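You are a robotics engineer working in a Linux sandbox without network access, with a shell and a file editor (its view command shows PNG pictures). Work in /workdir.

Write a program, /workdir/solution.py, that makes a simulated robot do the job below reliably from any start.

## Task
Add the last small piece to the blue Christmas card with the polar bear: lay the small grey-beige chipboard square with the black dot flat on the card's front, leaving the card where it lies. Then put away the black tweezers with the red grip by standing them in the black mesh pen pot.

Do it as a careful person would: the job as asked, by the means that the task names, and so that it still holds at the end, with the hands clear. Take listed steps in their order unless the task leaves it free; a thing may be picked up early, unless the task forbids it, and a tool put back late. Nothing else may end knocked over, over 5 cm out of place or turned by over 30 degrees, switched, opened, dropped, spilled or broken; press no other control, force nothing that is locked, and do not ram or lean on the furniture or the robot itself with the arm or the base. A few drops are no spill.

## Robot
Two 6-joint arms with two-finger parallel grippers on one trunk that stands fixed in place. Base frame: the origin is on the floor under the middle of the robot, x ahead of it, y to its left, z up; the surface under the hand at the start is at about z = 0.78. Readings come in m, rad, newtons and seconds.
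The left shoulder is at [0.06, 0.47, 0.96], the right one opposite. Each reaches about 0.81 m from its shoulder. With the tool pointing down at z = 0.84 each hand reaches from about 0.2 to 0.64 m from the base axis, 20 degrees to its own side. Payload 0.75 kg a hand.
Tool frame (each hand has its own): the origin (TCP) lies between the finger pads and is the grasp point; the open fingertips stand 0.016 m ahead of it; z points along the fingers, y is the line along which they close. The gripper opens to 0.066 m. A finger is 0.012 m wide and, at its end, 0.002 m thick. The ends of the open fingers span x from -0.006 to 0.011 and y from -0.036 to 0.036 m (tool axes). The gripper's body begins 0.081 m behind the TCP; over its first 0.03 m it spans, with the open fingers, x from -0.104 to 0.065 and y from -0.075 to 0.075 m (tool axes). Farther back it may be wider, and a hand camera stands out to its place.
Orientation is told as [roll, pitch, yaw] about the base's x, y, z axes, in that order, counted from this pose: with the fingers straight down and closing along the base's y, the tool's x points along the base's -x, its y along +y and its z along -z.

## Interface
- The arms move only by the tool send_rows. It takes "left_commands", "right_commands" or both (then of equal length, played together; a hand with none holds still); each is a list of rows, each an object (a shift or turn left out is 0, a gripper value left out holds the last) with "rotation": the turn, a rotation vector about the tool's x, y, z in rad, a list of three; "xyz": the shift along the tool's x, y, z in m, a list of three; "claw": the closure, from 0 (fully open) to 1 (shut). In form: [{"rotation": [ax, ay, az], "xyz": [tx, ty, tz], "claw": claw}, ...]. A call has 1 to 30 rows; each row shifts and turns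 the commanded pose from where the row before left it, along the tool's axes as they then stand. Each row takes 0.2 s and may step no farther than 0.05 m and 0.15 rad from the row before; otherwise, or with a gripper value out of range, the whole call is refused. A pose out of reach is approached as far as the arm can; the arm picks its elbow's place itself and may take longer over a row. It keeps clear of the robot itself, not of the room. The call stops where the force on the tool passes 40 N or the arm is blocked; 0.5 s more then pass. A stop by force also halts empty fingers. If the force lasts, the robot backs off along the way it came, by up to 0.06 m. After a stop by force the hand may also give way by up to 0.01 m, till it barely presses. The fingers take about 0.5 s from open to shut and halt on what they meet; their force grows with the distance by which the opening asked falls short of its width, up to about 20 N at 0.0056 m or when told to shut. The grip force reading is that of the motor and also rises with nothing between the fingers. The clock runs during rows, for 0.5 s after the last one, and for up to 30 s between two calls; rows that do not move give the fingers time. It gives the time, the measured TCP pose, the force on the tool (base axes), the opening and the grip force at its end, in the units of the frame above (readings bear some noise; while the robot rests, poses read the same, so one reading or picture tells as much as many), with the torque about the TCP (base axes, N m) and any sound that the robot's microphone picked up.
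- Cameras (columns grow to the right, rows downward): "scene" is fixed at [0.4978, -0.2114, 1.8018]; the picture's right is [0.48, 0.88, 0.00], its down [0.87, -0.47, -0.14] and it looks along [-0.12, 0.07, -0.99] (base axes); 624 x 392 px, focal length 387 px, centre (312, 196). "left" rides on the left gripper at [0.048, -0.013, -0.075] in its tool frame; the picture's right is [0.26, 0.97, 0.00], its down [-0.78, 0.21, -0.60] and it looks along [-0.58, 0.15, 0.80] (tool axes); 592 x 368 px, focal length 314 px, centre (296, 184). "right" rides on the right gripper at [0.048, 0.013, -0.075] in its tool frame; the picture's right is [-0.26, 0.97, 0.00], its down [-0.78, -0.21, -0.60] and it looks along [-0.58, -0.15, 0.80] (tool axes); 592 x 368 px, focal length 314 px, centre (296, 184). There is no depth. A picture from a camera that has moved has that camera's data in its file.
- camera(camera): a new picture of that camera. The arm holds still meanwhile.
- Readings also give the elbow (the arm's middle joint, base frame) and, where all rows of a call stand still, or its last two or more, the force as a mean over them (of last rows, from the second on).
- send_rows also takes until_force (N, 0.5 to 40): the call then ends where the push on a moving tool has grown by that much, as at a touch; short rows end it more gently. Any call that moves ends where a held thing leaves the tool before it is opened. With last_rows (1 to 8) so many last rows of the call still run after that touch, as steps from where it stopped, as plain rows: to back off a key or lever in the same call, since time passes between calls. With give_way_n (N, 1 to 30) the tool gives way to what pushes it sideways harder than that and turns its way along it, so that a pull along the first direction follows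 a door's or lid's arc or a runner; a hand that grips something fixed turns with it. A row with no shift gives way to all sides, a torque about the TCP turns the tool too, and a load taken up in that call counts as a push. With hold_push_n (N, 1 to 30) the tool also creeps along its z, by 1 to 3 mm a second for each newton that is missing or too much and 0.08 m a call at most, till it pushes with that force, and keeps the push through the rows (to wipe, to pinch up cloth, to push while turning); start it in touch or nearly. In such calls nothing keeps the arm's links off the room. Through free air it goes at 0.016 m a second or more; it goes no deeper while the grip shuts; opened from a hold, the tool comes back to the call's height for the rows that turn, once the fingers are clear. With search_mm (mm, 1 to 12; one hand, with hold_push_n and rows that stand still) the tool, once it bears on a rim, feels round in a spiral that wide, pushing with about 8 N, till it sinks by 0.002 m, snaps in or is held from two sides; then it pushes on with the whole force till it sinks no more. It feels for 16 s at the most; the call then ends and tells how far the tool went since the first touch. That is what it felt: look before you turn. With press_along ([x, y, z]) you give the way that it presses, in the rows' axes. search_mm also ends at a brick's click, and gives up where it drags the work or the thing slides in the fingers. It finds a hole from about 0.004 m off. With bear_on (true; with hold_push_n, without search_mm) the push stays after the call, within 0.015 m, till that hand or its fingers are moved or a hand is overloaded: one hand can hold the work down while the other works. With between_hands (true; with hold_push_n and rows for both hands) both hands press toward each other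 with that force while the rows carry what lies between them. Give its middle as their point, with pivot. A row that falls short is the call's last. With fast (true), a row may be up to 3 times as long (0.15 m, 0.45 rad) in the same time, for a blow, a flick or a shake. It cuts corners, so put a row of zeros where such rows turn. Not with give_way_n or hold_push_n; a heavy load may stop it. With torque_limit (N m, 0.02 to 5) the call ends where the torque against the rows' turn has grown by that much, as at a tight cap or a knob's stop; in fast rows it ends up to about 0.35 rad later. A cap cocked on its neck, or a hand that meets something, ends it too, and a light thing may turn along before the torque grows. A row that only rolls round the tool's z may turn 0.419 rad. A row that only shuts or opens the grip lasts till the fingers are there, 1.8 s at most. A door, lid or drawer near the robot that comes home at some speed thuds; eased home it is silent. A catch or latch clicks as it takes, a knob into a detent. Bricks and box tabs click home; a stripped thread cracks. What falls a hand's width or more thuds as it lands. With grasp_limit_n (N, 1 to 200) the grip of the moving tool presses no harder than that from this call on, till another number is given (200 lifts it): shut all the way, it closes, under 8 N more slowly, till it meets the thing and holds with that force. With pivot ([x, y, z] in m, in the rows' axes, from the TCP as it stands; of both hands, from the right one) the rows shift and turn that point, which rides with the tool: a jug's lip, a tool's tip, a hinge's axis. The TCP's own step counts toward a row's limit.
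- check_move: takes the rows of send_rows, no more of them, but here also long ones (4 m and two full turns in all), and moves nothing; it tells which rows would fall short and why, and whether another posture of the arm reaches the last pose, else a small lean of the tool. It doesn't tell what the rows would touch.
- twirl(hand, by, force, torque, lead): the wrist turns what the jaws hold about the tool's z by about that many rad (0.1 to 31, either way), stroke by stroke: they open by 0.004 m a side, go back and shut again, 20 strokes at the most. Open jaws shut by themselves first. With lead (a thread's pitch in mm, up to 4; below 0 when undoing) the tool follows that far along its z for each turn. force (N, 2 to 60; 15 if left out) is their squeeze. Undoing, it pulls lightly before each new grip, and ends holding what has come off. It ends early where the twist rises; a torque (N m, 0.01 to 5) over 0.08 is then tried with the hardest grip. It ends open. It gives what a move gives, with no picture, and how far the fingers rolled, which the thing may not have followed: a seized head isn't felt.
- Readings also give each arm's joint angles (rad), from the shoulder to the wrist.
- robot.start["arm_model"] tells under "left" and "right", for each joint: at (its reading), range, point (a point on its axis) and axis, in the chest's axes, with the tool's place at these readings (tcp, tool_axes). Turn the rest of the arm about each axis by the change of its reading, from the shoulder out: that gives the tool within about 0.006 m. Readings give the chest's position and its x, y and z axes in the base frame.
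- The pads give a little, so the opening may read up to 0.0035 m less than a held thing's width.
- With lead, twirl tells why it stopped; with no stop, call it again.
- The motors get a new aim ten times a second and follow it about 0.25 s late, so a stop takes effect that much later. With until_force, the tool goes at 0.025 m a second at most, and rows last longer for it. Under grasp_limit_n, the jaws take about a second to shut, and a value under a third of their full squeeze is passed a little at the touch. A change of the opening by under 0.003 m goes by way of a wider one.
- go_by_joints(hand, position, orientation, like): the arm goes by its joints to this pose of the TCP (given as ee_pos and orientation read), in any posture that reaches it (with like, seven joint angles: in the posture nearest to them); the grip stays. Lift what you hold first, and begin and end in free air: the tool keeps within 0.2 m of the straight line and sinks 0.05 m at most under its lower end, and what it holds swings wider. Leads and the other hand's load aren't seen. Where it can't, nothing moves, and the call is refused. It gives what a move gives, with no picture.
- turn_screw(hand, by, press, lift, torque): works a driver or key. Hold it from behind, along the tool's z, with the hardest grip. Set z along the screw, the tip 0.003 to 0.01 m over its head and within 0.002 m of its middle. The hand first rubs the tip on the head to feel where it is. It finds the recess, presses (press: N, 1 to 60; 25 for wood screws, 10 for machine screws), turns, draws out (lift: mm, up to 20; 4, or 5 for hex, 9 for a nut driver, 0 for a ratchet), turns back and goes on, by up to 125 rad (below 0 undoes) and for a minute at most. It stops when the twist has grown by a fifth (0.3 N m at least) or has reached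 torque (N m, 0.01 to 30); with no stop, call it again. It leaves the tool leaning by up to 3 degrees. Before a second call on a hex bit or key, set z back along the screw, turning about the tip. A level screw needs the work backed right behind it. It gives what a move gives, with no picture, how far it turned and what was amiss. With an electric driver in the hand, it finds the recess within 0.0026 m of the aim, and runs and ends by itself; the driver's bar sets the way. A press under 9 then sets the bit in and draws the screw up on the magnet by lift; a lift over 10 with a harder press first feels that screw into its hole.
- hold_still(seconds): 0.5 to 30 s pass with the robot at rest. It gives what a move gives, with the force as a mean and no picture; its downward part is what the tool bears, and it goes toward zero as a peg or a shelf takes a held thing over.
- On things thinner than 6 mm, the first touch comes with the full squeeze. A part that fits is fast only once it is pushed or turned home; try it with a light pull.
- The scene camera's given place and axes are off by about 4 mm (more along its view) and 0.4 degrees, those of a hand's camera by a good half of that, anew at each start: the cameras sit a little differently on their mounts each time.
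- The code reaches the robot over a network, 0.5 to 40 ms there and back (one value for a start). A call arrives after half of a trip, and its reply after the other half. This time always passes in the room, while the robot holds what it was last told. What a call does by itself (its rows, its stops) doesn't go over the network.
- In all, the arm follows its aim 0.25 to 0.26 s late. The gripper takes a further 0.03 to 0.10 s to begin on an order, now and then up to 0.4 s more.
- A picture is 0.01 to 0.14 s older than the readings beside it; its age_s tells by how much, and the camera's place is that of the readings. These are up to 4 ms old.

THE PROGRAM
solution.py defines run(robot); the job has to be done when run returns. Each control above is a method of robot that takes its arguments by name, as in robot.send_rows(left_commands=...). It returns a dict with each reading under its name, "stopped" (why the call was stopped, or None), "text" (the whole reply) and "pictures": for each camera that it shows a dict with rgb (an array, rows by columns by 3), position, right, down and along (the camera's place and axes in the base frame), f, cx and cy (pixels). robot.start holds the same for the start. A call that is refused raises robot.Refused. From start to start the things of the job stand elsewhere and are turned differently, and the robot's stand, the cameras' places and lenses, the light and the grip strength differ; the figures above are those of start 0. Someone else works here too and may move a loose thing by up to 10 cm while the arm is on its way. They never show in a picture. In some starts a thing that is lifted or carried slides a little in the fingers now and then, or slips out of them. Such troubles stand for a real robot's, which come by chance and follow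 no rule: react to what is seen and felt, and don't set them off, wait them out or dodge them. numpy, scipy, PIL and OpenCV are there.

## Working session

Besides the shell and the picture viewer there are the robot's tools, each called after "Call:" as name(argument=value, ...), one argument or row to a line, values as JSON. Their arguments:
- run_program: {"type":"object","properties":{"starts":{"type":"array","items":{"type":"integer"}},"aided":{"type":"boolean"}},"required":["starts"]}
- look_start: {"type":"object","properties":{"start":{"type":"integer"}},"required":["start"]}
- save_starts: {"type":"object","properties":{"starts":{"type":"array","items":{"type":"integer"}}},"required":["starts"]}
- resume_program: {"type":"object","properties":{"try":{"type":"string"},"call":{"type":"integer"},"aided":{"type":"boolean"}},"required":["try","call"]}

Start 0 reads:
time_s: 0.0
left_ee_pos: [0.2901, 0.0081, 1.0626]
left_orientation: [0.012, 0.005, -0.001]
left_ft_force: [1.3, -4.1, 3.0]
left_torque: [0.13, 0.03, -0.04]
left_width: 0.0659
left_grasp_force: 0.1
left_joint angles: [1.108, 0.716, 0.0, 0.461, 0.0, 1.979, 1.107]
left_elbow: [0.1682, 0.2541, 1.1471]
right_ee_pos: [0.2934, -0.2981, 1.1633]
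right_orientation: [-0.005, 0.007, 0.0]
right_ft_force: [-0.1, 0.6, 0.1]
right_torque: [-0.01, 0.04, 0.0]
right_width: 0.0659
right_grasp_force: 0.2
right_joint angles: [0.634, -0.171, 0.0, 1.412, 0.002, 1.909, 0.634]
right_elbow: [0.0657, -0.465, 1.2659]
chest position: [0.0, -0.0, 0.9599]
chest axes: [[1.0, -0.0002, 0.0], [0.0002, 1.0, 0.0], [0.0, 0.0, 1.0]]
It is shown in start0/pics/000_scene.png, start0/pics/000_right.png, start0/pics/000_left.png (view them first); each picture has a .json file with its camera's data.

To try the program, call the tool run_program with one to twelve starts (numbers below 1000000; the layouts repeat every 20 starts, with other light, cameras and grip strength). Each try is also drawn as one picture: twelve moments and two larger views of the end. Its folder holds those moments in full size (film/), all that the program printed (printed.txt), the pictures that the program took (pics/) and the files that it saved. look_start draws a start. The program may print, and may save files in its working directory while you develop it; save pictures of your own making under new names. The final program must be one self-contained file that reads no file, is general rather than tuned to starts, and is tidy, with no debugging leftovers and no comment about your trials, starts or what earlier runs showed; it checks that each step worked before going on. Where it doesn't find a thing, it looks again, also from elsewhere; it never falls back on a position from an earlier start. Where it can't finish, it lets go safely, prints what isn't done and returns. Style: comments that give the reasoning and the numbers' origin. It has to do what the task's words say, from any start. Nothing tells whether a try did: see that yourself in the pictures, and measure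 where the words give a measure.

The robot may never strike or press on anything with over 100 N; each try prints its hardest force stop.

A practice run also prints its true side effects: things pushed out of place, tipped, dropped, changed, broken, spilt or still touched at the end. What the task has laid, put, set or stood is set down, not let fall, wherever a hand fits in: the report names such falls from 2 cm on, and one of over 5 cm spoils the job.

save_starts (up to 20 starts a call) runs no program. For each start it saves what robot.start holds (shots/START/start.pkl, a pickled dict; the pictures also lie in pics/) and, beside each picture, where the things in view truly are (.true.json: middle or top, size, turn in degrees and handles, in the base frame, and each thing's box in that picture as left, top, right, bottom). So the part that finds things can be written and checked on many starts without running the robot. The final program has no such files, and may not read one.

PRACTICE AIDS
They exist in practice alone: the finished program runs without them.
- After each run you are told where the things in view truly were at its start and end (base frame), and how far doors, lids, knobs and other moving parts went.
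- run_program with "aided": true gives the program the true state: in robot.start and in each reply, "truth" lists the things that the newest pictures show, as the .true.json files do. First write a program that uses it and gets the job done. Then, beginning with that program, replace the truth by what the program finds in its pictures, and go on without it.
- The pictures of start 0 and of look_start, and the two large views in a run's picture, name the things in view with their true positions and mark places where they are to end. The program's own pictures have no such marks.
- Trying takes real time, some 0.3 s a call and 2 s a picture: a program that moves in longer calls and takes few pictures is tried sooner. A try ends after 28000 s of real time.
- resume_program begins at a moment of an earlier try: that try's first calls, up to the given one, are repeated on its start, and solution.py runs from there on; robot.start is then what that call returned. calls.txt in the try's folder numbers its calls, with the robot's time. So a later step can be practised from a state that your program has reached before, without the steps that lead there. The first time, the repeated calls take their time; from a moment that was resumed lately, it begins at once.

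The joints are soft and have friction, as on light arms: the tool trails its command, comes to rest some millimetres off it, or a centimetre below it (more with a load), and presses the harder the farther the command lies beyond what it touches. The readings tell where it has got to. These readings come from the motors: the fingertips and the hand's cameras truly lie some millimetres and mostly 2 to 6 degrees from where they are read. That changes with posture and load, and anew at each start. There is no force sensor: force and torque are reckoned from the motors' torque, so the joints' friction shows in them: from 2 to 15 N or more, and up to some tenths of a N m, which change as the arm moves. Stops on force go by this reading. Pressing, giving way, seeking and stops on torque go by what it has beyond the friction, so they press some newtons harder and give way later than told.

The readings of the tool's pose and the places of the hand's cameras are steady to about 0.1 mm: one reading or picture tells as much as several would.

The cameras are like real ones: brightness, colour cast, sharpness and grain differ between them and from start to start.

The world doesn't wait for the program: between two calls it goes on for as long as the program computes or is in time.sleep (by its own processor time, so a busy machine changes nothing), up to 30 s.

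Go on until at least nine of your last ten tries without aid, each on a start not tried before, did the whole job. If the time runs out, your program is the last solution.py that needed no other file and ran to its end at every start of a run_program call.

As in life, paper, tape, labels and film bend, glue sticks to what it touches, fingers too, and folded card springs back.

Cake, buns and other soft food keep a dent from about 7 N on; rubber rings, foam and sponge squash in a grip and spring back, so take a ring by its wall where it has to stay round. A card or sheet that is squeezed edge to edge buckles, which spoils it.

```bash
cd /workdir; ls -laR . | head -50; cat start0/pics/*.json; nproc; python3 -V; free -g
```

```text
.:
total 16
drwxr-xr-x  4 agent agent 4096 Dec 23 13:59 .
drwxr-xr-x 22 root  root  4096 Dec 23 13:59 ..
drwxr-xr-x  2 agent agent 4096 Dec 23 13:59 pics
drwxr-xr-x  3 agent agent 4096 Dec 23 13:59 start0

./pics:
total 8
drwxr-xr-x 2 agent agent 4096 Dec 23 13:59 .
drwxr-xr-x 4 agent agent 4096 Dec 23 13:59 ..

./start0:
total 12
drwxr-xr-x 3 agent agent 4096 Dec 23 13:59 .
drwxr-xr-x 4 agent agent 4096 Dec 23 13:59 ..
drwxr-xr-x 2 agent agent 4096 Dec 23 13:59 pics

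./start0/pics:
total 1100
drwxr-xr-x 2 agent agent   4096 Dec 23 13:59 .
drwxr-xr-x 3 agent agent   4096 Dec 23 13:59 ..
-rw-r--r-- 1 agent agent    199 Jan  1  1970 000_left.json
-rw-r--r-- 1 agent agent 310974 Jan  1  1970 000_left.png
-rw-r--r-- 1 agent agent    197 Jan  1  1970 000_right.json
-rw-r--r-- 1 agent agent 355484 Jan  1  1970 000_right.png
-rw-r--r-- 1 agent agent    197 Jan  1  1970 000_scene.json
-rw-r--r-- 1 agent agent 437198 Jan  1  1970 000_scene.png
{"position": [0.2433, -0.0052, 1.1381], "right": [-0.2535, 0.9673, 0.0129], "down": [0.7805, 0.1966, 0.5934], "along": [0.5714, 0.1606, -0.8048], "f": 313.6, "cx": 296.0, "cy": 184.0, "age_s": 0.032}{"position": [0.2465, -0.2844, 1.2381], "right": [0.256, 0.9667, -0.007], "down": [0.7808, -0.2025, 0.5911], "along": [0.57, -0.1568, -0.8065], "f": 313.6, "cx": 296.0, "cy": 184.0, "age_s": 0.052}{"position": [0.4978, -0.2114, 1.8018], "right": [0.4774, 0.8787, 0.0], "down": [0.8703, -0.4728, -0.1383], "along": [-0.1216, 0.066, -0.9904], "f": 386.6, "cx": 312.0, "cy": 196.0, "age_s": 0.057}2
Python 3.13.15
               total        used        free      shared  buff/cache   available
Mem:               3           0           3           0           0           3
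Swap:              0           0           0
```

View /workdir/start0/pics/000_scene.png

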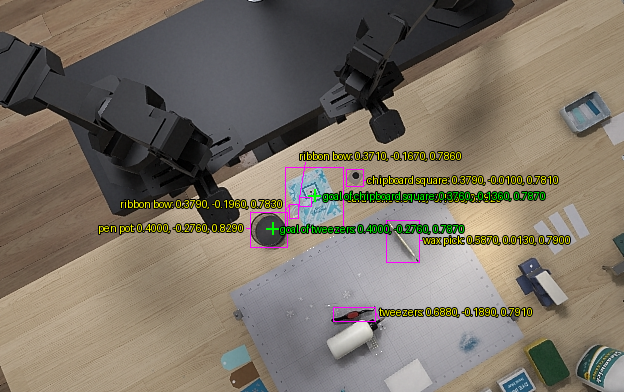

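View /workdir/start0/pics/000_right.png

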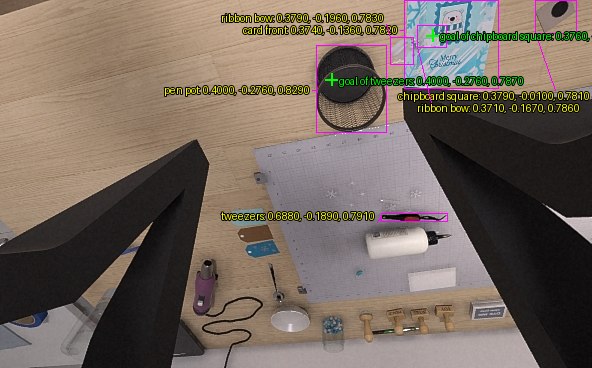

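View /workdir/start0/pics/000_left.png

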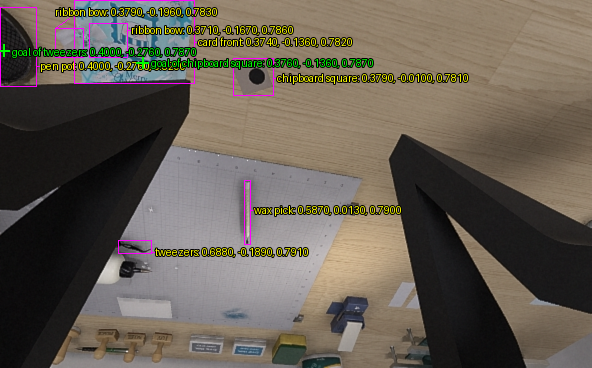

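Call:
save_starts(
  starts=[0,1,2,3,4,5,6,7,8,9,10,11,12,13,14,15,16,17,18,19],
)

```text
shots/0: start.pkl, pics/000_scene.true.json, pics/000_right.true.json, pics/000_left.true.json
shots/1: start.pkl, pics/000_scene.true.json, pics/000_right.true.json, pics/000_left.true.json
shots/2: start.pkl, pics/000_scene.true.json, pics/000_right.true.json, pics/000_left.true.json
shots/3: start.pkl, pics/000_scene.true.json, pics/000_right.true.json, pics/000_left.true.json
shots/4: start.pkl, pics/000_scene.true.json, pics/000_right.true.json, pics/000_left.true.json
shots/5: start.pkl, pics/000_scene.true.json, pics/000_right.true.json, pics/000_left.true.json
shots/6: start.pkl, pics/000_scene.true.json, pics/000_right.true.json, pics/000_left.true.json
shots/7: start.pkl, pics/000_scene.true.json, pics/000_right.true.json, pics/000_left.true.json
shots/8: start.pkl, pics/000_scene.true.json, pics/000_right.true.json, pics/000_left.true.json
shots/9: start.pkl, pics/000_scene.true.json, pics/000_right.true.json, pics/000_left.true.json
shots/10: start.pkl, pics/000_scene.true.json, pics/000_right.true.json, pics/000_left.true.json
shots/11: start.pkl, pics/000_scene.true.json, pics/000_right.true.json, pics/000_left.true.json
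shots/12: start.pkl, pics/000_scene.true.json, pics/000_right.true.json, pics/000_left.true.json
shots/13: start.pkl, pics/000_scene.true.json, pics/000_right.true.json, pics/000_left.true.json
shots/14: start.pkl, pics/000_scene.true.json, pics/000_right.true.json, pics/000_left.true.json
shots/15: start.pkl, pics/000_scene.true.json, pics/000_right.true.json, pics/000_left.true.json
shots/16: start.pkl, pics/000_scene.true.json, pics/000_right.true.json, pics/000_left.true.json
shots/17: start.pkl, pics/000_scene.true.json, pics/000_right.true.json, pics/000_left.true.json
shots/18: start.pkl, pics/000_scene.true.json, pics/000_right.true.json, pics/000_left.true.json
shots/19: start.pkl, pics/000_scene.true.json, pics/000_right.true.json, pics/000_left.true.json
```

```bash
cd /workdir; ls -R shots/0; cat shots/0/pics/000_scene.true.json; echo; python3 -c "
import pickle,pprint
d=pickle.load(open('shots/0/start.pkl','rb'))
for k,v in d.items():
    if k=='pictures':
        for c,p in v.items(): print(c,{a:(b.shape if a=='rgb' else b) for a,b in p.items()})
    else: print(k,':',v)
"; pip list 2>/dev/null
```

```text
shots/0:
pics
start.pkl

shots/0/pics:
000_left.json
000_left.png
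000_left.true.json
000_right.json
000_right.png
000_right.true.json
000_scene.json
000_scene.png
000_scene.true.json
{"time_s": 0.0, "things": [{"name": "chipboard square", "centre": [0.379, -0.01, 0.781], "size": [0.033, 0.036, 0.002], "yaw": 29.0, "tilt": 0, "foot_top_z": [0.78, 0.782], "box": [346, 169, 363, 186]}, {"name": "tweezers", "centre": [0.688, -0.189, 0.791], "size": [0.12, 0.017, 0.009], "yaw": -99.0, "tilt": 2, "foot_top_z": [0.786, 0.796], "box": [333, 307, 375, 321]}, {"name": "pen pot", "centre": [0.4, -0.276, 0.829], "size": [0.08, 0.08, 0.098], "yaw": -44.0, "tilt": 0, "foot_top_z": [0.78, 0.878], "box": [250, 212, 287, 247]}, {"name": "card front", "centre": [0.374, -0.136, 0.782], "handles": [[0.445, -0.141, 0.781]], "moves": "turns", "axis": [-0.08, -1.0, 0.0], "pivot": [0.306, -0.131, 0.78], "now": -0.0, "shut_open": [0.0, 172.0], "box": [285, 167, 343, 230]}, {"name": "ribbon bow", "centre": [0.371, -0.167, 0.786], "moves": "turns", "axis": [1.0, -0.08, 0.0], "pivot": [0.373, -0.177, 0.785], "now": -0.0, "shut_open": [-4.0, 60.0], "box": [299, 197, 311, 206]}, {"name": "ribbon bow", "centre": [0.379, -0.196, 0.783], "moves": "turns", "axis": [-1.0, 0.08, 0.0], "pivot": [0.372, -0.184, 0.785], "now": -4.5, "shut_open": [-9.0, 60.0], "box": [289, 204, 298, 218]}, {"name": "wax pick", "centre": [0.587, 0.013, 0.79], "size": [0.008, 0.008, 0.133], "yaw": 99.0, "tilt": 90, "foot_top_z": [0.785, 0.794], "box": [386, 220, 419, 262]}]}
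stopped : None
text : time_s: 0.0
left_ee_pos: [0.2901, 0.0081, 1.0626]
left_orientation: [0.012, 0.005, -0.001]
left_ft_force: [1.3, -4.1, 3.0]
left_torque: [0.13, 0.03, -0.04]
left_width: 0.0659
left_grasp_force: 0.1
left_joint angles: [1.108, 0.716, 0.0, 0.461, 0.0, 1.979, 1.107]
left_elbow: [0.1682, 0.2541, 1.1471]
right_ee_pos: [0.2934, -0.2981, 1.1633]
right_orientation: [-0.005, 0.007, 0.0]
right_ft_force: [-0.1, 0.6, 0.1]
right_torque: [-0.01, 0.04, 0.0]
right_width: 0.0659
right_grasp_force: 0.2
right_joint angles: [0.634, -0.171, 0.0, 1.412, 0.002, 1.909, 0.634]
right_elbow: [0.0657, -0.465, 1.2659]
chest position: [0.0, -0.0, 0.9599]
chest axes: [[1.0, -0.0002, 0.0], [0.0002, 1.0, 0.0], [0.0, 0.0, 1.0]]
time_s : 0.0
left_ee_pos : [0.2901, 0.0081, 1.0626]
left_orientation : [0.012, 0.005, -0.001]
left_ft_force : [1.3, -4.1, 3.0]
left_torque : [0.13, 0.03, -0.04]
left_width : 0.0659
left_grasp_force : 0.1
left_joint angles : [1.108, 0.716, 0.0, 0.461, 0.0, 1.979, 1.107]
left_elbow : [0.1682, 0.2541, 1.1471]
right_ee_pos : [0.2934, -0.2981, 1.1633]
right_orientation : [-0.005, 0.007, 0.0]
right_ft_force : [-0.1, 0.6, 0.1]
right_torque : [-0.01, 0.04, 0.0]
right_width : 0.0659
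right_grasp_force : 0.2
right_joint angles : [0.634, -0.171, 0.0, 1.412, 0.002, 1.909, 0.634]
right_elbow : [0.0657, -0.465, 1.2659]
chest position : [0.0, -0.0, 0.9599]
chest axes : [[1.0, -0.0002, 0.0], [0.0002, 1.0, 0.0], [0.0, 0.0, 1.0]]
scene {'position': array([ 0.4978, -0.2114,  1.8018]), 'right': array([0.4774, 0.8787, 0.    ]), 'down': array([ 0.8703, -0.4728, -0.1383]), 'along': array([-0.1216,  0.066 , -0.9904]), 'f': 386.6, 'cx': 312.0, 'cy': 196.0, 'age_s': 0.057, 'rgb': (392, 624, 3)}
right {'position': array([ 0.2465, -0.2844,  1.2381]), 'right': array([ 0.256 ,  0.9667, -0.007 ]), 'down': array([ 0.7808, -0.2025,  0.5911]), 'along': array([ 0.57  , -0.1568, -0.8065]), 'f': 313.6, 'cx': 296.0, 'cy': 184.0, 'age_s': 0.052, 'rgb': (368, 592, 3)}
left {'position': array([ 0.2433, -0.0052,  1.1381]), 'right': array([-0.2535,  0.9673,  0.0129]), 'down': array([0.7805, 0.1966, 0.5934]), 'along': array([ 0.5714,  0.1606, -0.8048]), 'f': 313.6, 'cx': 296.0, 'cy': 184.0, 'age_s': 0.032, 'rgb': (368, 592, 3)}
arm_model : {'left': {'at': [1.10846, 0.71558, 0.0, 0.46112, 0.00035, 1.97868, 1.10619], 'range': [[-3.05433, 3.05433], [-1.81514, 1.22173], [0.0, 0.0], [0.03491, 3.10669], [-3.05433, 3.05433], [-1.8326, 2.19911], [-3.05433, 3.05433]], 'point': [[0.06, 0.47, -0.0481], [0.06, 0.47, 0.0], [0.06, 0.47, 0.0], [0.1678, 0.2536, 0.1874], [0.2502, 0.0884, 0.2642], [0.2914, 0.0057, 0.3026], [0.2907, 0.007, 0.1978]], 'axis': [[0.0, 0.0, -1.0], [0.895, 0.4461, 0.0], [0.0, 0.0, 0.0], [0.895, 0.4461, 0.0], [-0.4119, 0.8264, -0.384], [0.8951, 0.4459, -0.0004], [0.0065, -0.0122, 0.9999]], 'slides': [False, False, False, False, False, False, False], 'tcp': [0.2902, 0.0082, 0.1028], 'tool_axes': [[-1.0, 0.0016, 0.0057], [0.0017, 0.9999, 0.0122], [-0.0057, 0.0122, -0.9999]]}, 'right':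 {'at': [0.63408, -0.17034, 0.0, 1.4111, 0.00105, 1.90956, 0.63268], 'range': [[-3.05433, 3.05433], [-1.81514, 1.22173], [0.0, 0.0], [0.03491, 3.10669], [-3.05433, 3.05433], [-1.8326, 2.19911], [-3.05433, 3.05433]], 'point': [[0.06, -0.47, -0.048], [0.06, -0.47, 0.0], [0.06, -0.47, 0.0], [0.0663, -0.4653, 0.3058], [0.2188, -0.3532, 0.3705], [0.295, -0.2972, 0.4029], [0.2942, -0.2977, 0.2982]], 'axis': [[0.0, 0.0, 1.0], [-0.5924, 0.8056, 0.0], [0.0, 0.0, 0.0], [-0.5924, 0.8056, 0.0], [0.7622, 0.5605, 0.324], [-0.5927, 0.8054, 0.001], [-0.0077, -0.0044, -1.0]], 'slides': [False, False, False, False, False, False, False], 'tcp': [0.2935, -0.2981, 0.2032], 'tool_axes': [[-1.0, -0.0009, 0.0069], [-0.0009, 1.0, -0.0044], [-0.0069, -0.0044, -1.0]]}}
```

```bash
cd /workdir; python3 -c "
import json,pickle,numpy as np
for s in range(20):
    d=pickle.load(open(f'shots/{s}/start.pkl','rb'))
    th={}
    for c in ['scene','left','right']:
        for t in json.load(open(f'shots/{s}/pics/000_{c}.true.json'))['things']: th.setdefault(t['name'],t)
    print(s,d['left_ee_pos'],d['right_ee_pos'],d['chest position'],d['pictures']['scene']['position'],d['pictures']['scene']['f'],d['pictures']['left']['f'])
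    for n,t in th.items():
        if n=='ribbon bow': continue
        print('   ',n,t['centre'],t.get('size'),t.get('yaw'),t.get('tilt'),t.get('foot_top_z'),t.get('axis'),t.get('pivot'))
"
python3 -c "
from PIL import Image
for k in range(0,20,4):
    im=Image.new('RGB',(624*2,392*2))
    for i in range(4):
        im.paste(Image.open(f'/workdir/shots/{k+i}/pics/000_scene.png'),((i%2)*624,(i//2)*392))
    im=im.resize((1872,1176),Image.LANCZOS)
    im.save(f'/tmp/m{k}.png')
"; python3 -c "import cv2,scipy,numpy;print(cv2.__version__,scipy.__version__,numpy.__version__)"; python3 -c "import matplotlib"; python3 -c "import sklearn"; python3 -c "import torch"
```

```text
0 [0.2901, 0.0081, 1.0626] [0.2934, -0.2981, 1.1633] [0.0, -0.0, 0.9599] [ 0.4978 -0.2114  1.8018] 386.6 313.6
    chipboard square [0.379, -0.01, 0.781] [0.033, 0.036, 0.002] 29.0 0 [0.78, 0.782] None None
    tweezers [0.688, -0.189, 0.791] [0.12, 0.017, 0.009] -99.0 2 [0.786, 0.796] None None
    pen pot [0.4, -0.276, 0.829] [0.08, 0.08, 0.098] -44.0 0 [0.78, 0.878] None None
    card front [0.374, -0.136, 0.782] None None None None [-0.08, -1.0, 0.0] [0.306, -0.131, 0.78]
    wax pick [0.587, 0.013, 0.79] [0.008, 0.008, 0.133] 99.0 90 [0.785, 0.794] None None
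1 [0.2811, 0.0719, 1.064] [0.3373, -0.2473, 1.0913] [-0.0001, 0.0002, 0.9599] [0.5975 0.1097 1.7942] 450.8 313.6
    chipboard square [0.404, 0.144, 0.781] [0.033, 0.036, 0.002] -39.0 0 [0.78, 0.782] None None
    tweezers [0.688, -0.189, 0.791] [0.12, 0.017, 0.009] -99.0 2 [0.786, 0.796] None None
    pen pot [0.355, -0.306, 0.829] [0.08, 0.08, 0.098] 70.0 0 [0.78, 0.878] None None
    card front [0.394, 0.001, 0.782] None None None None [0.57, -0.82, 0.0] [0.338, -0.038, 0.78]
    wax pick [0.587, 0.013, 0.79] [0.008, 0.008, 0.133] 99.0 90 [0.785, 0.794] None None
    pointed paper snowflake [0.608, -0.33, 0.786] [0.021, 0.018, 0.0] -82.0 0 [0.786, 0.786] None None
    pick cap [0.641, -0.229, 0.791] [0.01, 0.01, 0.038] 69.0 90 [0.786, 0.796] None None
    feathery paper snowflake [0.637, -0.182, 0.786] [0.02, 0.018, 0.0] -72.0 0 [0.786, 0.786] None None
2 [0.2815, 0.072, 1.0636] [0.3173, -0.2733, 1.1277] [-0.0001, -0.0001, 0.96] [ 0.4534 -0.2359  1.85  ] 429.9 313.6
    chipboard square [0.391, 0.155, 0.781] [0.033, 0.036, 0.002] 160.0 0 [0.78, 0.782] None None
    tweezers [0.688, -0.189, 0.791] [0.12, 0.017, 0.009] -99.0 2 [0.786, 0.796] None None
    pen pot [0.365, -0.376, 0.829] [0.08, 0.08, 0.098] -160.0 0 [0.78, 0.878] None None
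    card front [0.396, -0.002, 0.782] None None None None [-0.97, -0.22, 0.0] [0.381, 0.064, 0.78]
    wax pick [0.587, 0.013, 0.79] [0.008, 0.008, 0.133] 99.0 90 [0.785, 0.794] None None
3 [0.2891, 0.0264, 1.0627] [0.3158, -0.2746, 1.1354] [0.0001, -0.0001, 0.96] [ 0.541  -0.1147  1.826 ] 375.3 313.6
    chipboard square [0.383, 0.049, 0.781] [0.033, 0.036, 0.002] -1.0 0 [0.78, 0.782] None None
    tweezers [0.688, -0.189, 0.791] [0.12, 0.017, 0.009] -99.0 2 [0.786, 0.796] None None
    pen pot [0.321, -0.287, 0.829] [0.08, 0.08, 0.098] -111.0 0 [0.78, 0.878] None None
    card front [0.388, -0.069, 0.782] None None None None [0.99, 0.14, 0.0] [0.398, -0.136, 0.78]
    wax pick [0.587, 0.013, 0.79] [0.008, 0.008, 0.133] 99.0 90 [0.785, 0.794] None None
4 [0.2831, 0.0631, 1.0633] [0.357, -0.2182, 1.0649] [-0.0001, 0.0001, 0.96] [ 0.76   -0.1342  1.7828] 456.5 313.6
    chipboard square [0.397, 0.176, 0.781] [0.033, 0.036, 0.002] -56.0 0 [0.78, 0.782] None None
    tweezers [0.688, -0.189, 0.791] [0.12, 0.017, 0.009] -99.0 2 [0.786, 0.796] None None
    pen pot [0.422, -0.325, 0.829] [0.08, 0.08, 0.098] -126.0 0 [0.78, 0.878] None None
    card front [0.393, 0.021, 0.782] None None None None [0.46, -0.89, 0.0] [0.332, -0.01, 0.78]
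    pointed paper snowflake [0.608, -0.33, 0.786] [0.021, 0.018, 0.0] -82.0 0 [0.786, 0.786] None None
    pick cap [0.641, -0.23, 0.791] [0.01, 0.01, 0.038] 69.0 90 [0.786, 0.796] None None
    feathery paper snowflake [0.637, -0.182, 0.786] [0.02, 0.018, 0.0] -72.0 0 [0.786, 0.786] None None
    wax pick [0.587, 0.013, 0.79] [0.008, 0.008, 0.133] 99.0 90 [0.785, 0.794] None None
    tweezer grip [0.686, -0.196, 0.796] None None None None [-0.99, 0.16, 0.03] [0.676, -0.236, 0.793]
5 [0.2786, 0.0818, 1.064] [0.307, -0.1769, 1.0645] [0.0002, -0.0, 0.96] [0.7746 0.2021 2.1373] 538.5 313.6
    chipboard square [0.388, 0.221, 0.781] [0.033, 0.036, 0.002] 165.0 0 [0.78, 0.782] None None
    tweezers [0.688, -0.189, 0.791] [0.12, 0.017, 0.009] -99.0 2 [0.786, 0.796] None None
    pen pot [0.441, -0.239, 0.829] [0.08, 0.08, 0.098] -70.0 0 [0.78, 0.878] None None
    card front [0.402, -0.063, 0.782] None None None None [-0.98, -0.22, 0.0] [0.387, 0.003, 0.78]
    wax pick [0.587, 0.013, 0.79] [0.008, 0.008, 0.133] 99.0 90 [0.785, 0.794] None None
    feathery paper snowflake [0.637, -0.182, 0.786] [0.02, 0.018, 0.0] -72.0 0 [0.786, 0.786] None None
    pick cap [0.641, -0.229, 0.791] [0.01, 0.01, 0.038] 69.0 90 [0.786, 0.796] None None
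    pointed paper snowflake [0.608, -0.33, 0.786] [0.021, 0.018, 0.0] -82.0 0 [0.786, 0.786] None None
6 [0.2875, 0.0394, 1.0626] [0.4067, -0.2896, 1.0643] [-0.0, -0.0, 0.9598] [ 0.6742 -0.2439  2.2167] 538.5 313.6
    chipboard square [0.379, 0.224, 0.781] [0.033, 0.036, 0.002] -124.0 0 [0.78, 0.782] None None
    tweezers [0.688, -0.189, 0.791] [0.12, 0.017, 0.009] -99.0 2 [0.786, 0.796] None None
    pen pot [0.442, -0.39, 0.829] [0.08, 0.08, 0.098] -121.0 0 [0.78, 0.878] None None
    card front [0.384, 0.0, 0.782] None None None None [0.87, 0.5, 0.0] [0.418, -0.059, 0.78]
    pointed paper snowflake [0.608, -0.33, 0.786] [0.021, 0.018, 0.0] -82.0 0 [0.786, 0.786] None None
    pick cap [0.641, -0.23, 0.791] [0.01, 0.01, 0.038] 69.0 90 [0.786, 0.796] None None
    tweezer grip [0.686, -0.196, 0.796] None None None None [-0.99, 0.16, 0.03] [0.676, -0.236, 0.793]
    wax pick [0.587, 0.013, 0.79] [0.008, 0.008, 0.133] 99.0 90 [0.785, 0.794] None None
    glue bottle [0.73, -0.219, 0.811] [0.051, 0.051, 0.125] 0.0 90 [0.786, 0.837] None None
    gift tag [0.639, -0.505, 0.78] [0.07, 0.042, 0.0] -94.0 0 [0.78, 0.78] None None
    nozzle cap [0.728, -0.147, 0.811] [0.026, 0.026, 0.046] -10.0 90 [0.798, 0.824] None None
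7 [0.2821, 0.0665, 1.0632] [0.3047, -0.1812, 1.0919] [-0.0, -0.0001, 0.96] [0.6888 0.033  1.7777] 376.7 313.6
    chipboard square [0.41, 0.149, 0.781] [0.033, 0.036, 0.002] -99.0 0 [0.78, 0.782] None None
    tweezers [0.688, -0.139, 0.791] [0.12, 0.017, 0.009] -99.0 2 [0.786, 0.796] None None
    pen pot [0.324, -0.271, 0.829] [0.08, 0.08, 0.098] -122.0 0 [0.78, 0.878] None None
    card front [0.413, -0.053, 0.782] None None None None [-0.93, 0.38, 0.0] [0.439, 0.01, 0.78]
    wax pick [0.587, 0.063, 0.79] [0.008, 0.008, 0.133] 99.0 90 [0.785, 0.794] None None
    pointed paper snowflake [0.608, -0.28, 0.786] [0.021, 0.018, 0.0] -82.0 0 [0.786, 0.786] None None
8 [0.2898, 0.0146, 1.0622] [0.3902, -0.3706, 1.095] [-0.0002, 0.0, 0.9599] [ 0.7264 -0.234   1.7629] 418.6 313.6
    chipboard square [0.402, 0.107, 0.781] [0.033, 0.036, 0.002] 41.0 0 [0.78, 0.782] None None
    tweezers [0.688, -0.189, 0.791] [0.12, 0.017, 0.009] -99.0 2 [0.786, 0.796] None None
    pen pot [0.449, -0.304, 0.829] [0.08, 0.08, 0.098] -33.0 0 [0.78, 0.878] None None
    card front [0.401, -0.133, 0.782] None None None None [0.63, 0.77, 0.0] [0.454, -0.176, 0.78]
    pointed paper snowflake [0.608, -0.33, 0.786] [0.021, 0.018, 0.0] -82.0 0 [0.786, 0.786] None None
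    wax pick [0.587, 0.013, 0.79] [0.008, 0.008, 0.133] 99.0 90 [0.785, 0.794] None None
    pick cap [0.641, -0.229, 0.791] [0.01, 0.01, 0.038] 69.0 90 [0.786, 0.796] None None
    gift tag [0.639, -0.505, 0.78] [0.07, 0.042, 0.0] -94.0 0 [0.78, 0.78] None None
    feathery paper snowflake [0.637, -0.182, 0.786] [0.02, 0.018, 0.0] -72.0 0 [0.786, 0.786] None None
9 [0.2802, 0.0764, 1.0992] [0.2628, -0.1227, 1.1197] [0.0001, -0.0001, 0.9602] [0.7016 0.1432 1.8054] 538.5 313.6
    chipboard square [0.369, 0.217, 0.781] [0.033, 0.036, 0.002] 180.0 0 [0.78, 0.782] None None
    tweezers [0.688, -0.189, 0.791] [0.12, 0.017, 0.009] -99.0 2 [0.786, 0.796] None None
    pen pot [0.339, -0.24, 0.829] [0.08, 0.08, 0.098] 168.0 0 [0.78, 0.878] None None
    card front [0.385, -0.002, 0.782] None None None None [-0.24, -0.97, 0.0] [0.319, 0.015, 0.78]
    wax pick [0.587, 0.013, 0.79] [0.008, 0.008, 0.133] 99.0 90 [0.785, 0.794] None None
10 [0.2737, 0.0966, 1.064] [0.2588, -0.1311, 1.1195] [0.0, -0.0002, 0.9598] [ 0.7021 -0.0824  1.8387] 455.1 313.6
    chipboard square [0.378, 0.258, 0.781] [0.033, 0.036, 0.002] 107.0 0 [0.78, 0.782] None None
    tweezers [0.688, -0.139, 0.791] [0.12, 0.017, 0.009] -99.0 2 [0.786, 0.796] None None
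    pen pot [0.428, -0.351, 0.829] [0.08, 0.08, 0.098] -8.0 0 [0.78, 0.878] None None
    card front [0.373, 0.081, 0.782] None None None None [-0.57, 0.82, 0.0] [0.43, 0.12, 0.78]
    wax pick [0.587, 0.063, 0.79] [0.008, 0.008, 0.133] 99.0 90 [0.785, 0.794] None None
11 [0.2699, 0.1048, 1.0964] [0.26, -0.1284, 1.0965] [0.0001, -0.0, 0.96] [ 0.7222 -0.0608  1.7979] 454.1 313.6
    chipboard square [0.371, 0.196, 0.781] [0.033, 0.036, 0.002] 51.0 0 [0.78, 0.782] None None
    tweezers [0.688, -0.189, 0.791] [0.12, 0.017, 0.009] -99.0 2 [0.786, 0.796] None None
    pen pot [0.385, -0.243, 0.829] [0.08, 0.08, 0.098] -127.0 0 [0.78, 0.878] None None
    card front [0.377, 0.033, 0.782] None None None None [0.2, -0.98, 0.0] [0.31, 0.02, 0.78]
    wax pick [0.587, 0.013, 0.79] [0.008, 0.008, 0.133] 99.0 90 [0.785, 0.794] None None
12 [0.2855, 0.0543, 1.0912] [0.3052, -0.1794, 1.1054] [0.0001, 0.0, 0.9599] [0.634  0.0702 1.8526] 538.5 313.6
    chipboard square [0.388, 0.224, 0.781] [0.033, 0.036, 0.002] 176.0 0 [0.78, 0.782] None None
    tweezers [0.688, -0.189, 0.791] [0.12, 0.017, 0.009] -99.0 2 [0.786, 0.796] None None
    pen pot [0.406, -0.375, 0.829] [0.08, 0.08, 0.098] -6.0 0 [0.78, 0.878] None None
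    card front [0.387, -0.004, 0.782] None None None None [-0.37, -0.93, 0.0] [0.324, 0.022, 0.78]
    wax pick [0.587, 0.013, 0.79] [0.008, 0.008, 0.133] 99.0 90 [0.785, 0.794] None None
13 [0.2831, 0.064, 1.0631] [0.2604, -0.128, 1.0988] [0.0, -0.0002, 0.9599] [ 0.6207 -0.1226  1.8215] 538.5 313.6
    chipboard square [0.378, 0.184, 0.781] [0.033, 0.036, 0.002] -26.0 0 [0.78, 0.782] None None
    tweezers [0.688, -0.189, 0.791] [0.12, 0.017, 0.009] -99.0 2 [0.786, 0.796] None None
    pen pot [0.393, -0.297, 0.829] [0.08, 0.08, 0.098] 166.0 0 [0.78, 0.878] None None
    card front [0.381, 0.048, 0.782] None None None None [-0.98, 0.22, 0.0] [0.397, 0.114, 0.78]
    wax pick [0.587, 0.013, 0.79] [0.008, 0.008, 0.133] 99.0 90 [0.785, 0.794] None None
14 [0.285, 0.0545, 1.0632] [0.3485, -0.2317, 1.0646] [-0.0, 0.0001, 0.96] [ 0.6176 -0.2318  1.8538] 423.7 313.6
    chipboard square [0.381, 0.2, 0.781] [0.033, 0.036, 0.002] 156.0 0 [0.78, 0.782] None None
    tweezers [0.688, -0.189, 0.791] [0.12, 0.017, 0.009] -99.0 2 [0.786, 0.796] None None
    pen pot [0.363, -0.388, 0.829] [0.08, 0.08, 0.098] -135.0 0 [0.78, 0.878] None None
    card front [0.371, 0.012, 0.782] None None None None [-0.09, 1.0, 0.0] [0.439, 0.018, 0.78]
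    pointed paper snowflake [0.608, -0.33, 0.786] [0.021, 0.018, 0.0] -82.0 0 [0.786, 0.786] None None
    pick cap [0.641, -0.229, 0.791] [0.01, 0.01, 0.038] 69.0 90 [0.786, 0.796] None None
    wax pick [0.587, 0.013, 0.79] [0.008, 0.008, 0.133] 99.0 90 [0.785, 0.794] None None
    feathery paper snowflake [0.637, -0.182, 0.786] [0.02, 0.018, 0.0] -72.0 0 [0.786, 0.786] None None
    tweezer grip [0.686, -0.196, 0.796] None None None None [-0.99, 0.16, 0.03] [0.676, -0.236, 0.793]
15 [0.2845, 0.0571, 1.063] [0.3802, -0.3191, 1.0649] [0.0002, 0.0, 0.9602] [ 0.3871 -0.232   1.8339] 449.8 313.6
    chipboard square [0.376, 0.131, 0.781] [0.033, 0.036, 0.002] -87.0 0 [0.78, 0.782] None None
    tweezers [0.688, -0.189, 0.791] [0.12, 0.017, 0.009] -99.0 2 [0.786, 0.796] None None
    pen pot [0.325, -0.316, 0.829] [0.08, 0.08, 0.098] -51.0 0 [0.78, 0.878] None None
    card front [0.384, -0.017, 0.782] None None None None [-0.88, -0.47, 0.0] [0.352, 0.044, 0.78]
    pointed paper snowflake [0.608, -0.33, 0.786] [0.021, 0.018, 0.0] -82.0 0 [0.786, 0.786] None None
    pick cap [0.641, -0.23, 0.791] [0.01, 0.01, 0.038] 69.0 90 [0.786, 0.796] None None
    wax pick [0.587, 0.013, 0.79] [0.008, 0.008, 0.133] 99.0 90 [0.785, 0.794] None None
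    feathery paper snowflake [0.637, -0.182, 0.786] [0.02, 0.018, 0.0] -72.0 0 [0.786, 0.786] None None
    tweezer grip [0.686, -0.196, 0.796] None None None None [-0.99, 0.16, 0.03] [0.676, -0.236, 0.793]
    gift tag [0.639, -0.505, 0.78] [0.07, 0.042, 0.0] -94.0 0 [0.78, 0.78] None None
    glue bottle [0.73, -0.219, 0.811] [0.051, 0.051, 0.125] 0.0 90 [0.786, 0.837] None None
16 [0.279, 0.0814, 1.0987] [0.3194, -0.1527, 1.0642] [-0.0002, 0.0, 0.9601] [ 0.5461 -0.3864  1.8033] 491.6 313.6
    chipboard square [0.395, 0.216, 0.781] [0.033, 0.036, 0.002] 119.0 0 [0.78, 0.782] None None
    tweezers [0.688, -0.139, 0.791] [0.12, 0.017, 0.009] -99.0 2 [0.786, 0.796] None None
    pen pot [0.413, -0.351, 0.829] [0.08, 0.08, 0.098] 176.0 0 [0.78, 0.878] None None
    card front [0.403, 0.032, 0.782] None None None None [0.81, -0.59, 0.0] [0.363, -0.023, 0.78]
    pointed paper snowflake [0.608, -0.28, 0.786] [0.021, 0.018, 0.0] -82.0 0 [0.786, 0.786] None None
    feathery paper snowflake [0.637, -0.132, 0.786] [0.02, 0.018, 0.0] -72.0 0 [0.786, 0.786] None None
    pick cap [0.641, -0.18, 0.791] [0.01, 0.01, 0.038] 69.0 90 [0.786, 0.796] None None
    wax pick [0.587, 0.063, 0.79] [0.008, 0.008, 0.133] 99.0 90 [0.785, 0.794] None None
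17 [0.2851, 0.0557, 1.0851] [0.401, -0.3221, 1.0899] [0.0002, 0.0001, 0.9601] [ 0.6092 -0.0349  1.8182] 405.6 313.6
    chipboard square [0.384, 0.159, 0.781] [0.033, 0.036, 0.002] 25.0 0 [0.78, 0.782] None None
    tweezers [0.688, -0.189, 0.791] [0.12, 0.017, 0.009] -99.0 2 [0.786, 0.796] None None
    pen pot [0.371, -0.299, 0.829] [0.08, 0.08, 0.098] -89.0 0 [0.78, 0.878] None None
    card front [0.381, -0.073, 0.782] None None None None [0.91, 0.41, 0.0] [0.409, -0.135, 0.78]
    pointed paper snowflake [0.608, -0.33, 0.786] [0.021, 0.018, 0.0] -82.0 0 [0.786, 0.786] None None
    pick cap [0.641, -0.23, 0.791] [0.01, 0.01, 0.038] 69.0 90 [0.786, 0.796] None None
    wax pick [0.587, 0.013, 0.79] [0.008, 0.008, 0.133] 99.0 90 [0.785, 0.794] None None
    tweezer grip [0.686, -0.196, 0.796] None None None None [-0.99, 0.16, 0.03] [0.676, -0.236, 0.793]
    gift tag [0.639, -0.505, 0.78] [0.07, 0.042, 0.0] -94.0 0 [0.78, 0.78] None None
    glue bottle [0.73, -0.219, 0.811] [0.051, 0.051, 0.125] 0.0 90 [0.786, 0.837] None None
18 [0.2861, 0.0498, 1.0625] [0.3234, -0.2657, 1.0652] [0.0001, 0.0001, 0.9599] [ 0.5723 -0.2153  1.8603] 380.2 313.6
    chipboard square [0.408, 0.212, 0.781] [0.033, 0.036, 0.002] -2.0 0 [0.78, 0.782] None None
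    tweezers [0.688, -0.189, 0.791] [0.12, 0.017, 0.009] -99.0 2 [0.786, 0.796] None None
    pen pot [0.365, -0.4, 0.829] [0.08, 0.08, 0.098] -131.0 0 [0.78, 0.878] None None
    card front [0.399, -0.006, 0.782] None None None None [-0.95, 0.32, 0.0] [0.421, 0.058, 0.78]
    wax pick [0.587, 0.013, 0.79] [0.008, 0.008, 0.133] 99.0 90 [0.785, 0.794] None None
    pointed paper snowflake [0.608, -0.33, 0.786] [0.021, 0.018, 0.0] -82.0 0 [0.786, 0.786] None None
    pick cap [0.641, -0.229, 0.791] [0.01, 0.01, 0.038] 69.0 90 [0.786, 0.796] None None
    feathery paper snowflake [0.637, -0.182, 0.786] [0.02, 0.018, 0.0] -72.0 0 [0.786, 0.786] None None
19 [0.2818, 0.0689, 1.063] [0.2908, -0.2028, 1.1071] [0.0, 0.0, 0.9599] [0.7435 0.0141 1.783 ] 439.1 313.6
    chipboard square [0.377, 0.17, 0.781] [0.033, 0.036, 0.002] 31.0 0 [0.78, 0.782] None None
    tweezers [0.688, -0.189, 0.791] [0.12, 0.017, 0.009] -99.0 2 [0.786, 0.796] None None
    pen pot [0.425, -0.243, 0.829] [0.08, 0.08, 0.098] 155.0 0 [0.78, 0.878] None None
    card front [0.395, -0.04, 0.782] None None None None [0.92, -0.39, 0.0] [0.368, -0.102, 0.78]
    wax pick [0.587, 0.013, 0.79] [0.008, 0.008, 0.133] 99.0 90 [0.785, 0.794] None None
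4.12.0 1.16.1 2.3.5Traceback (most recent call last):
  File "<string>", line 1, in <module>
    import matplotlib
ModuleNotFoundError: No module named 'matplotlib'
Traceback (most recent call last):
  File "<string>", line 1, in <module>
    import sklearn
ModuleNotFoundError: No module named 'sklearn'
Traceback (most recent call last):
  File "<string>", line 1, in <module>
    import torch
ModuleNotFoundError: No module named 'torch'
```

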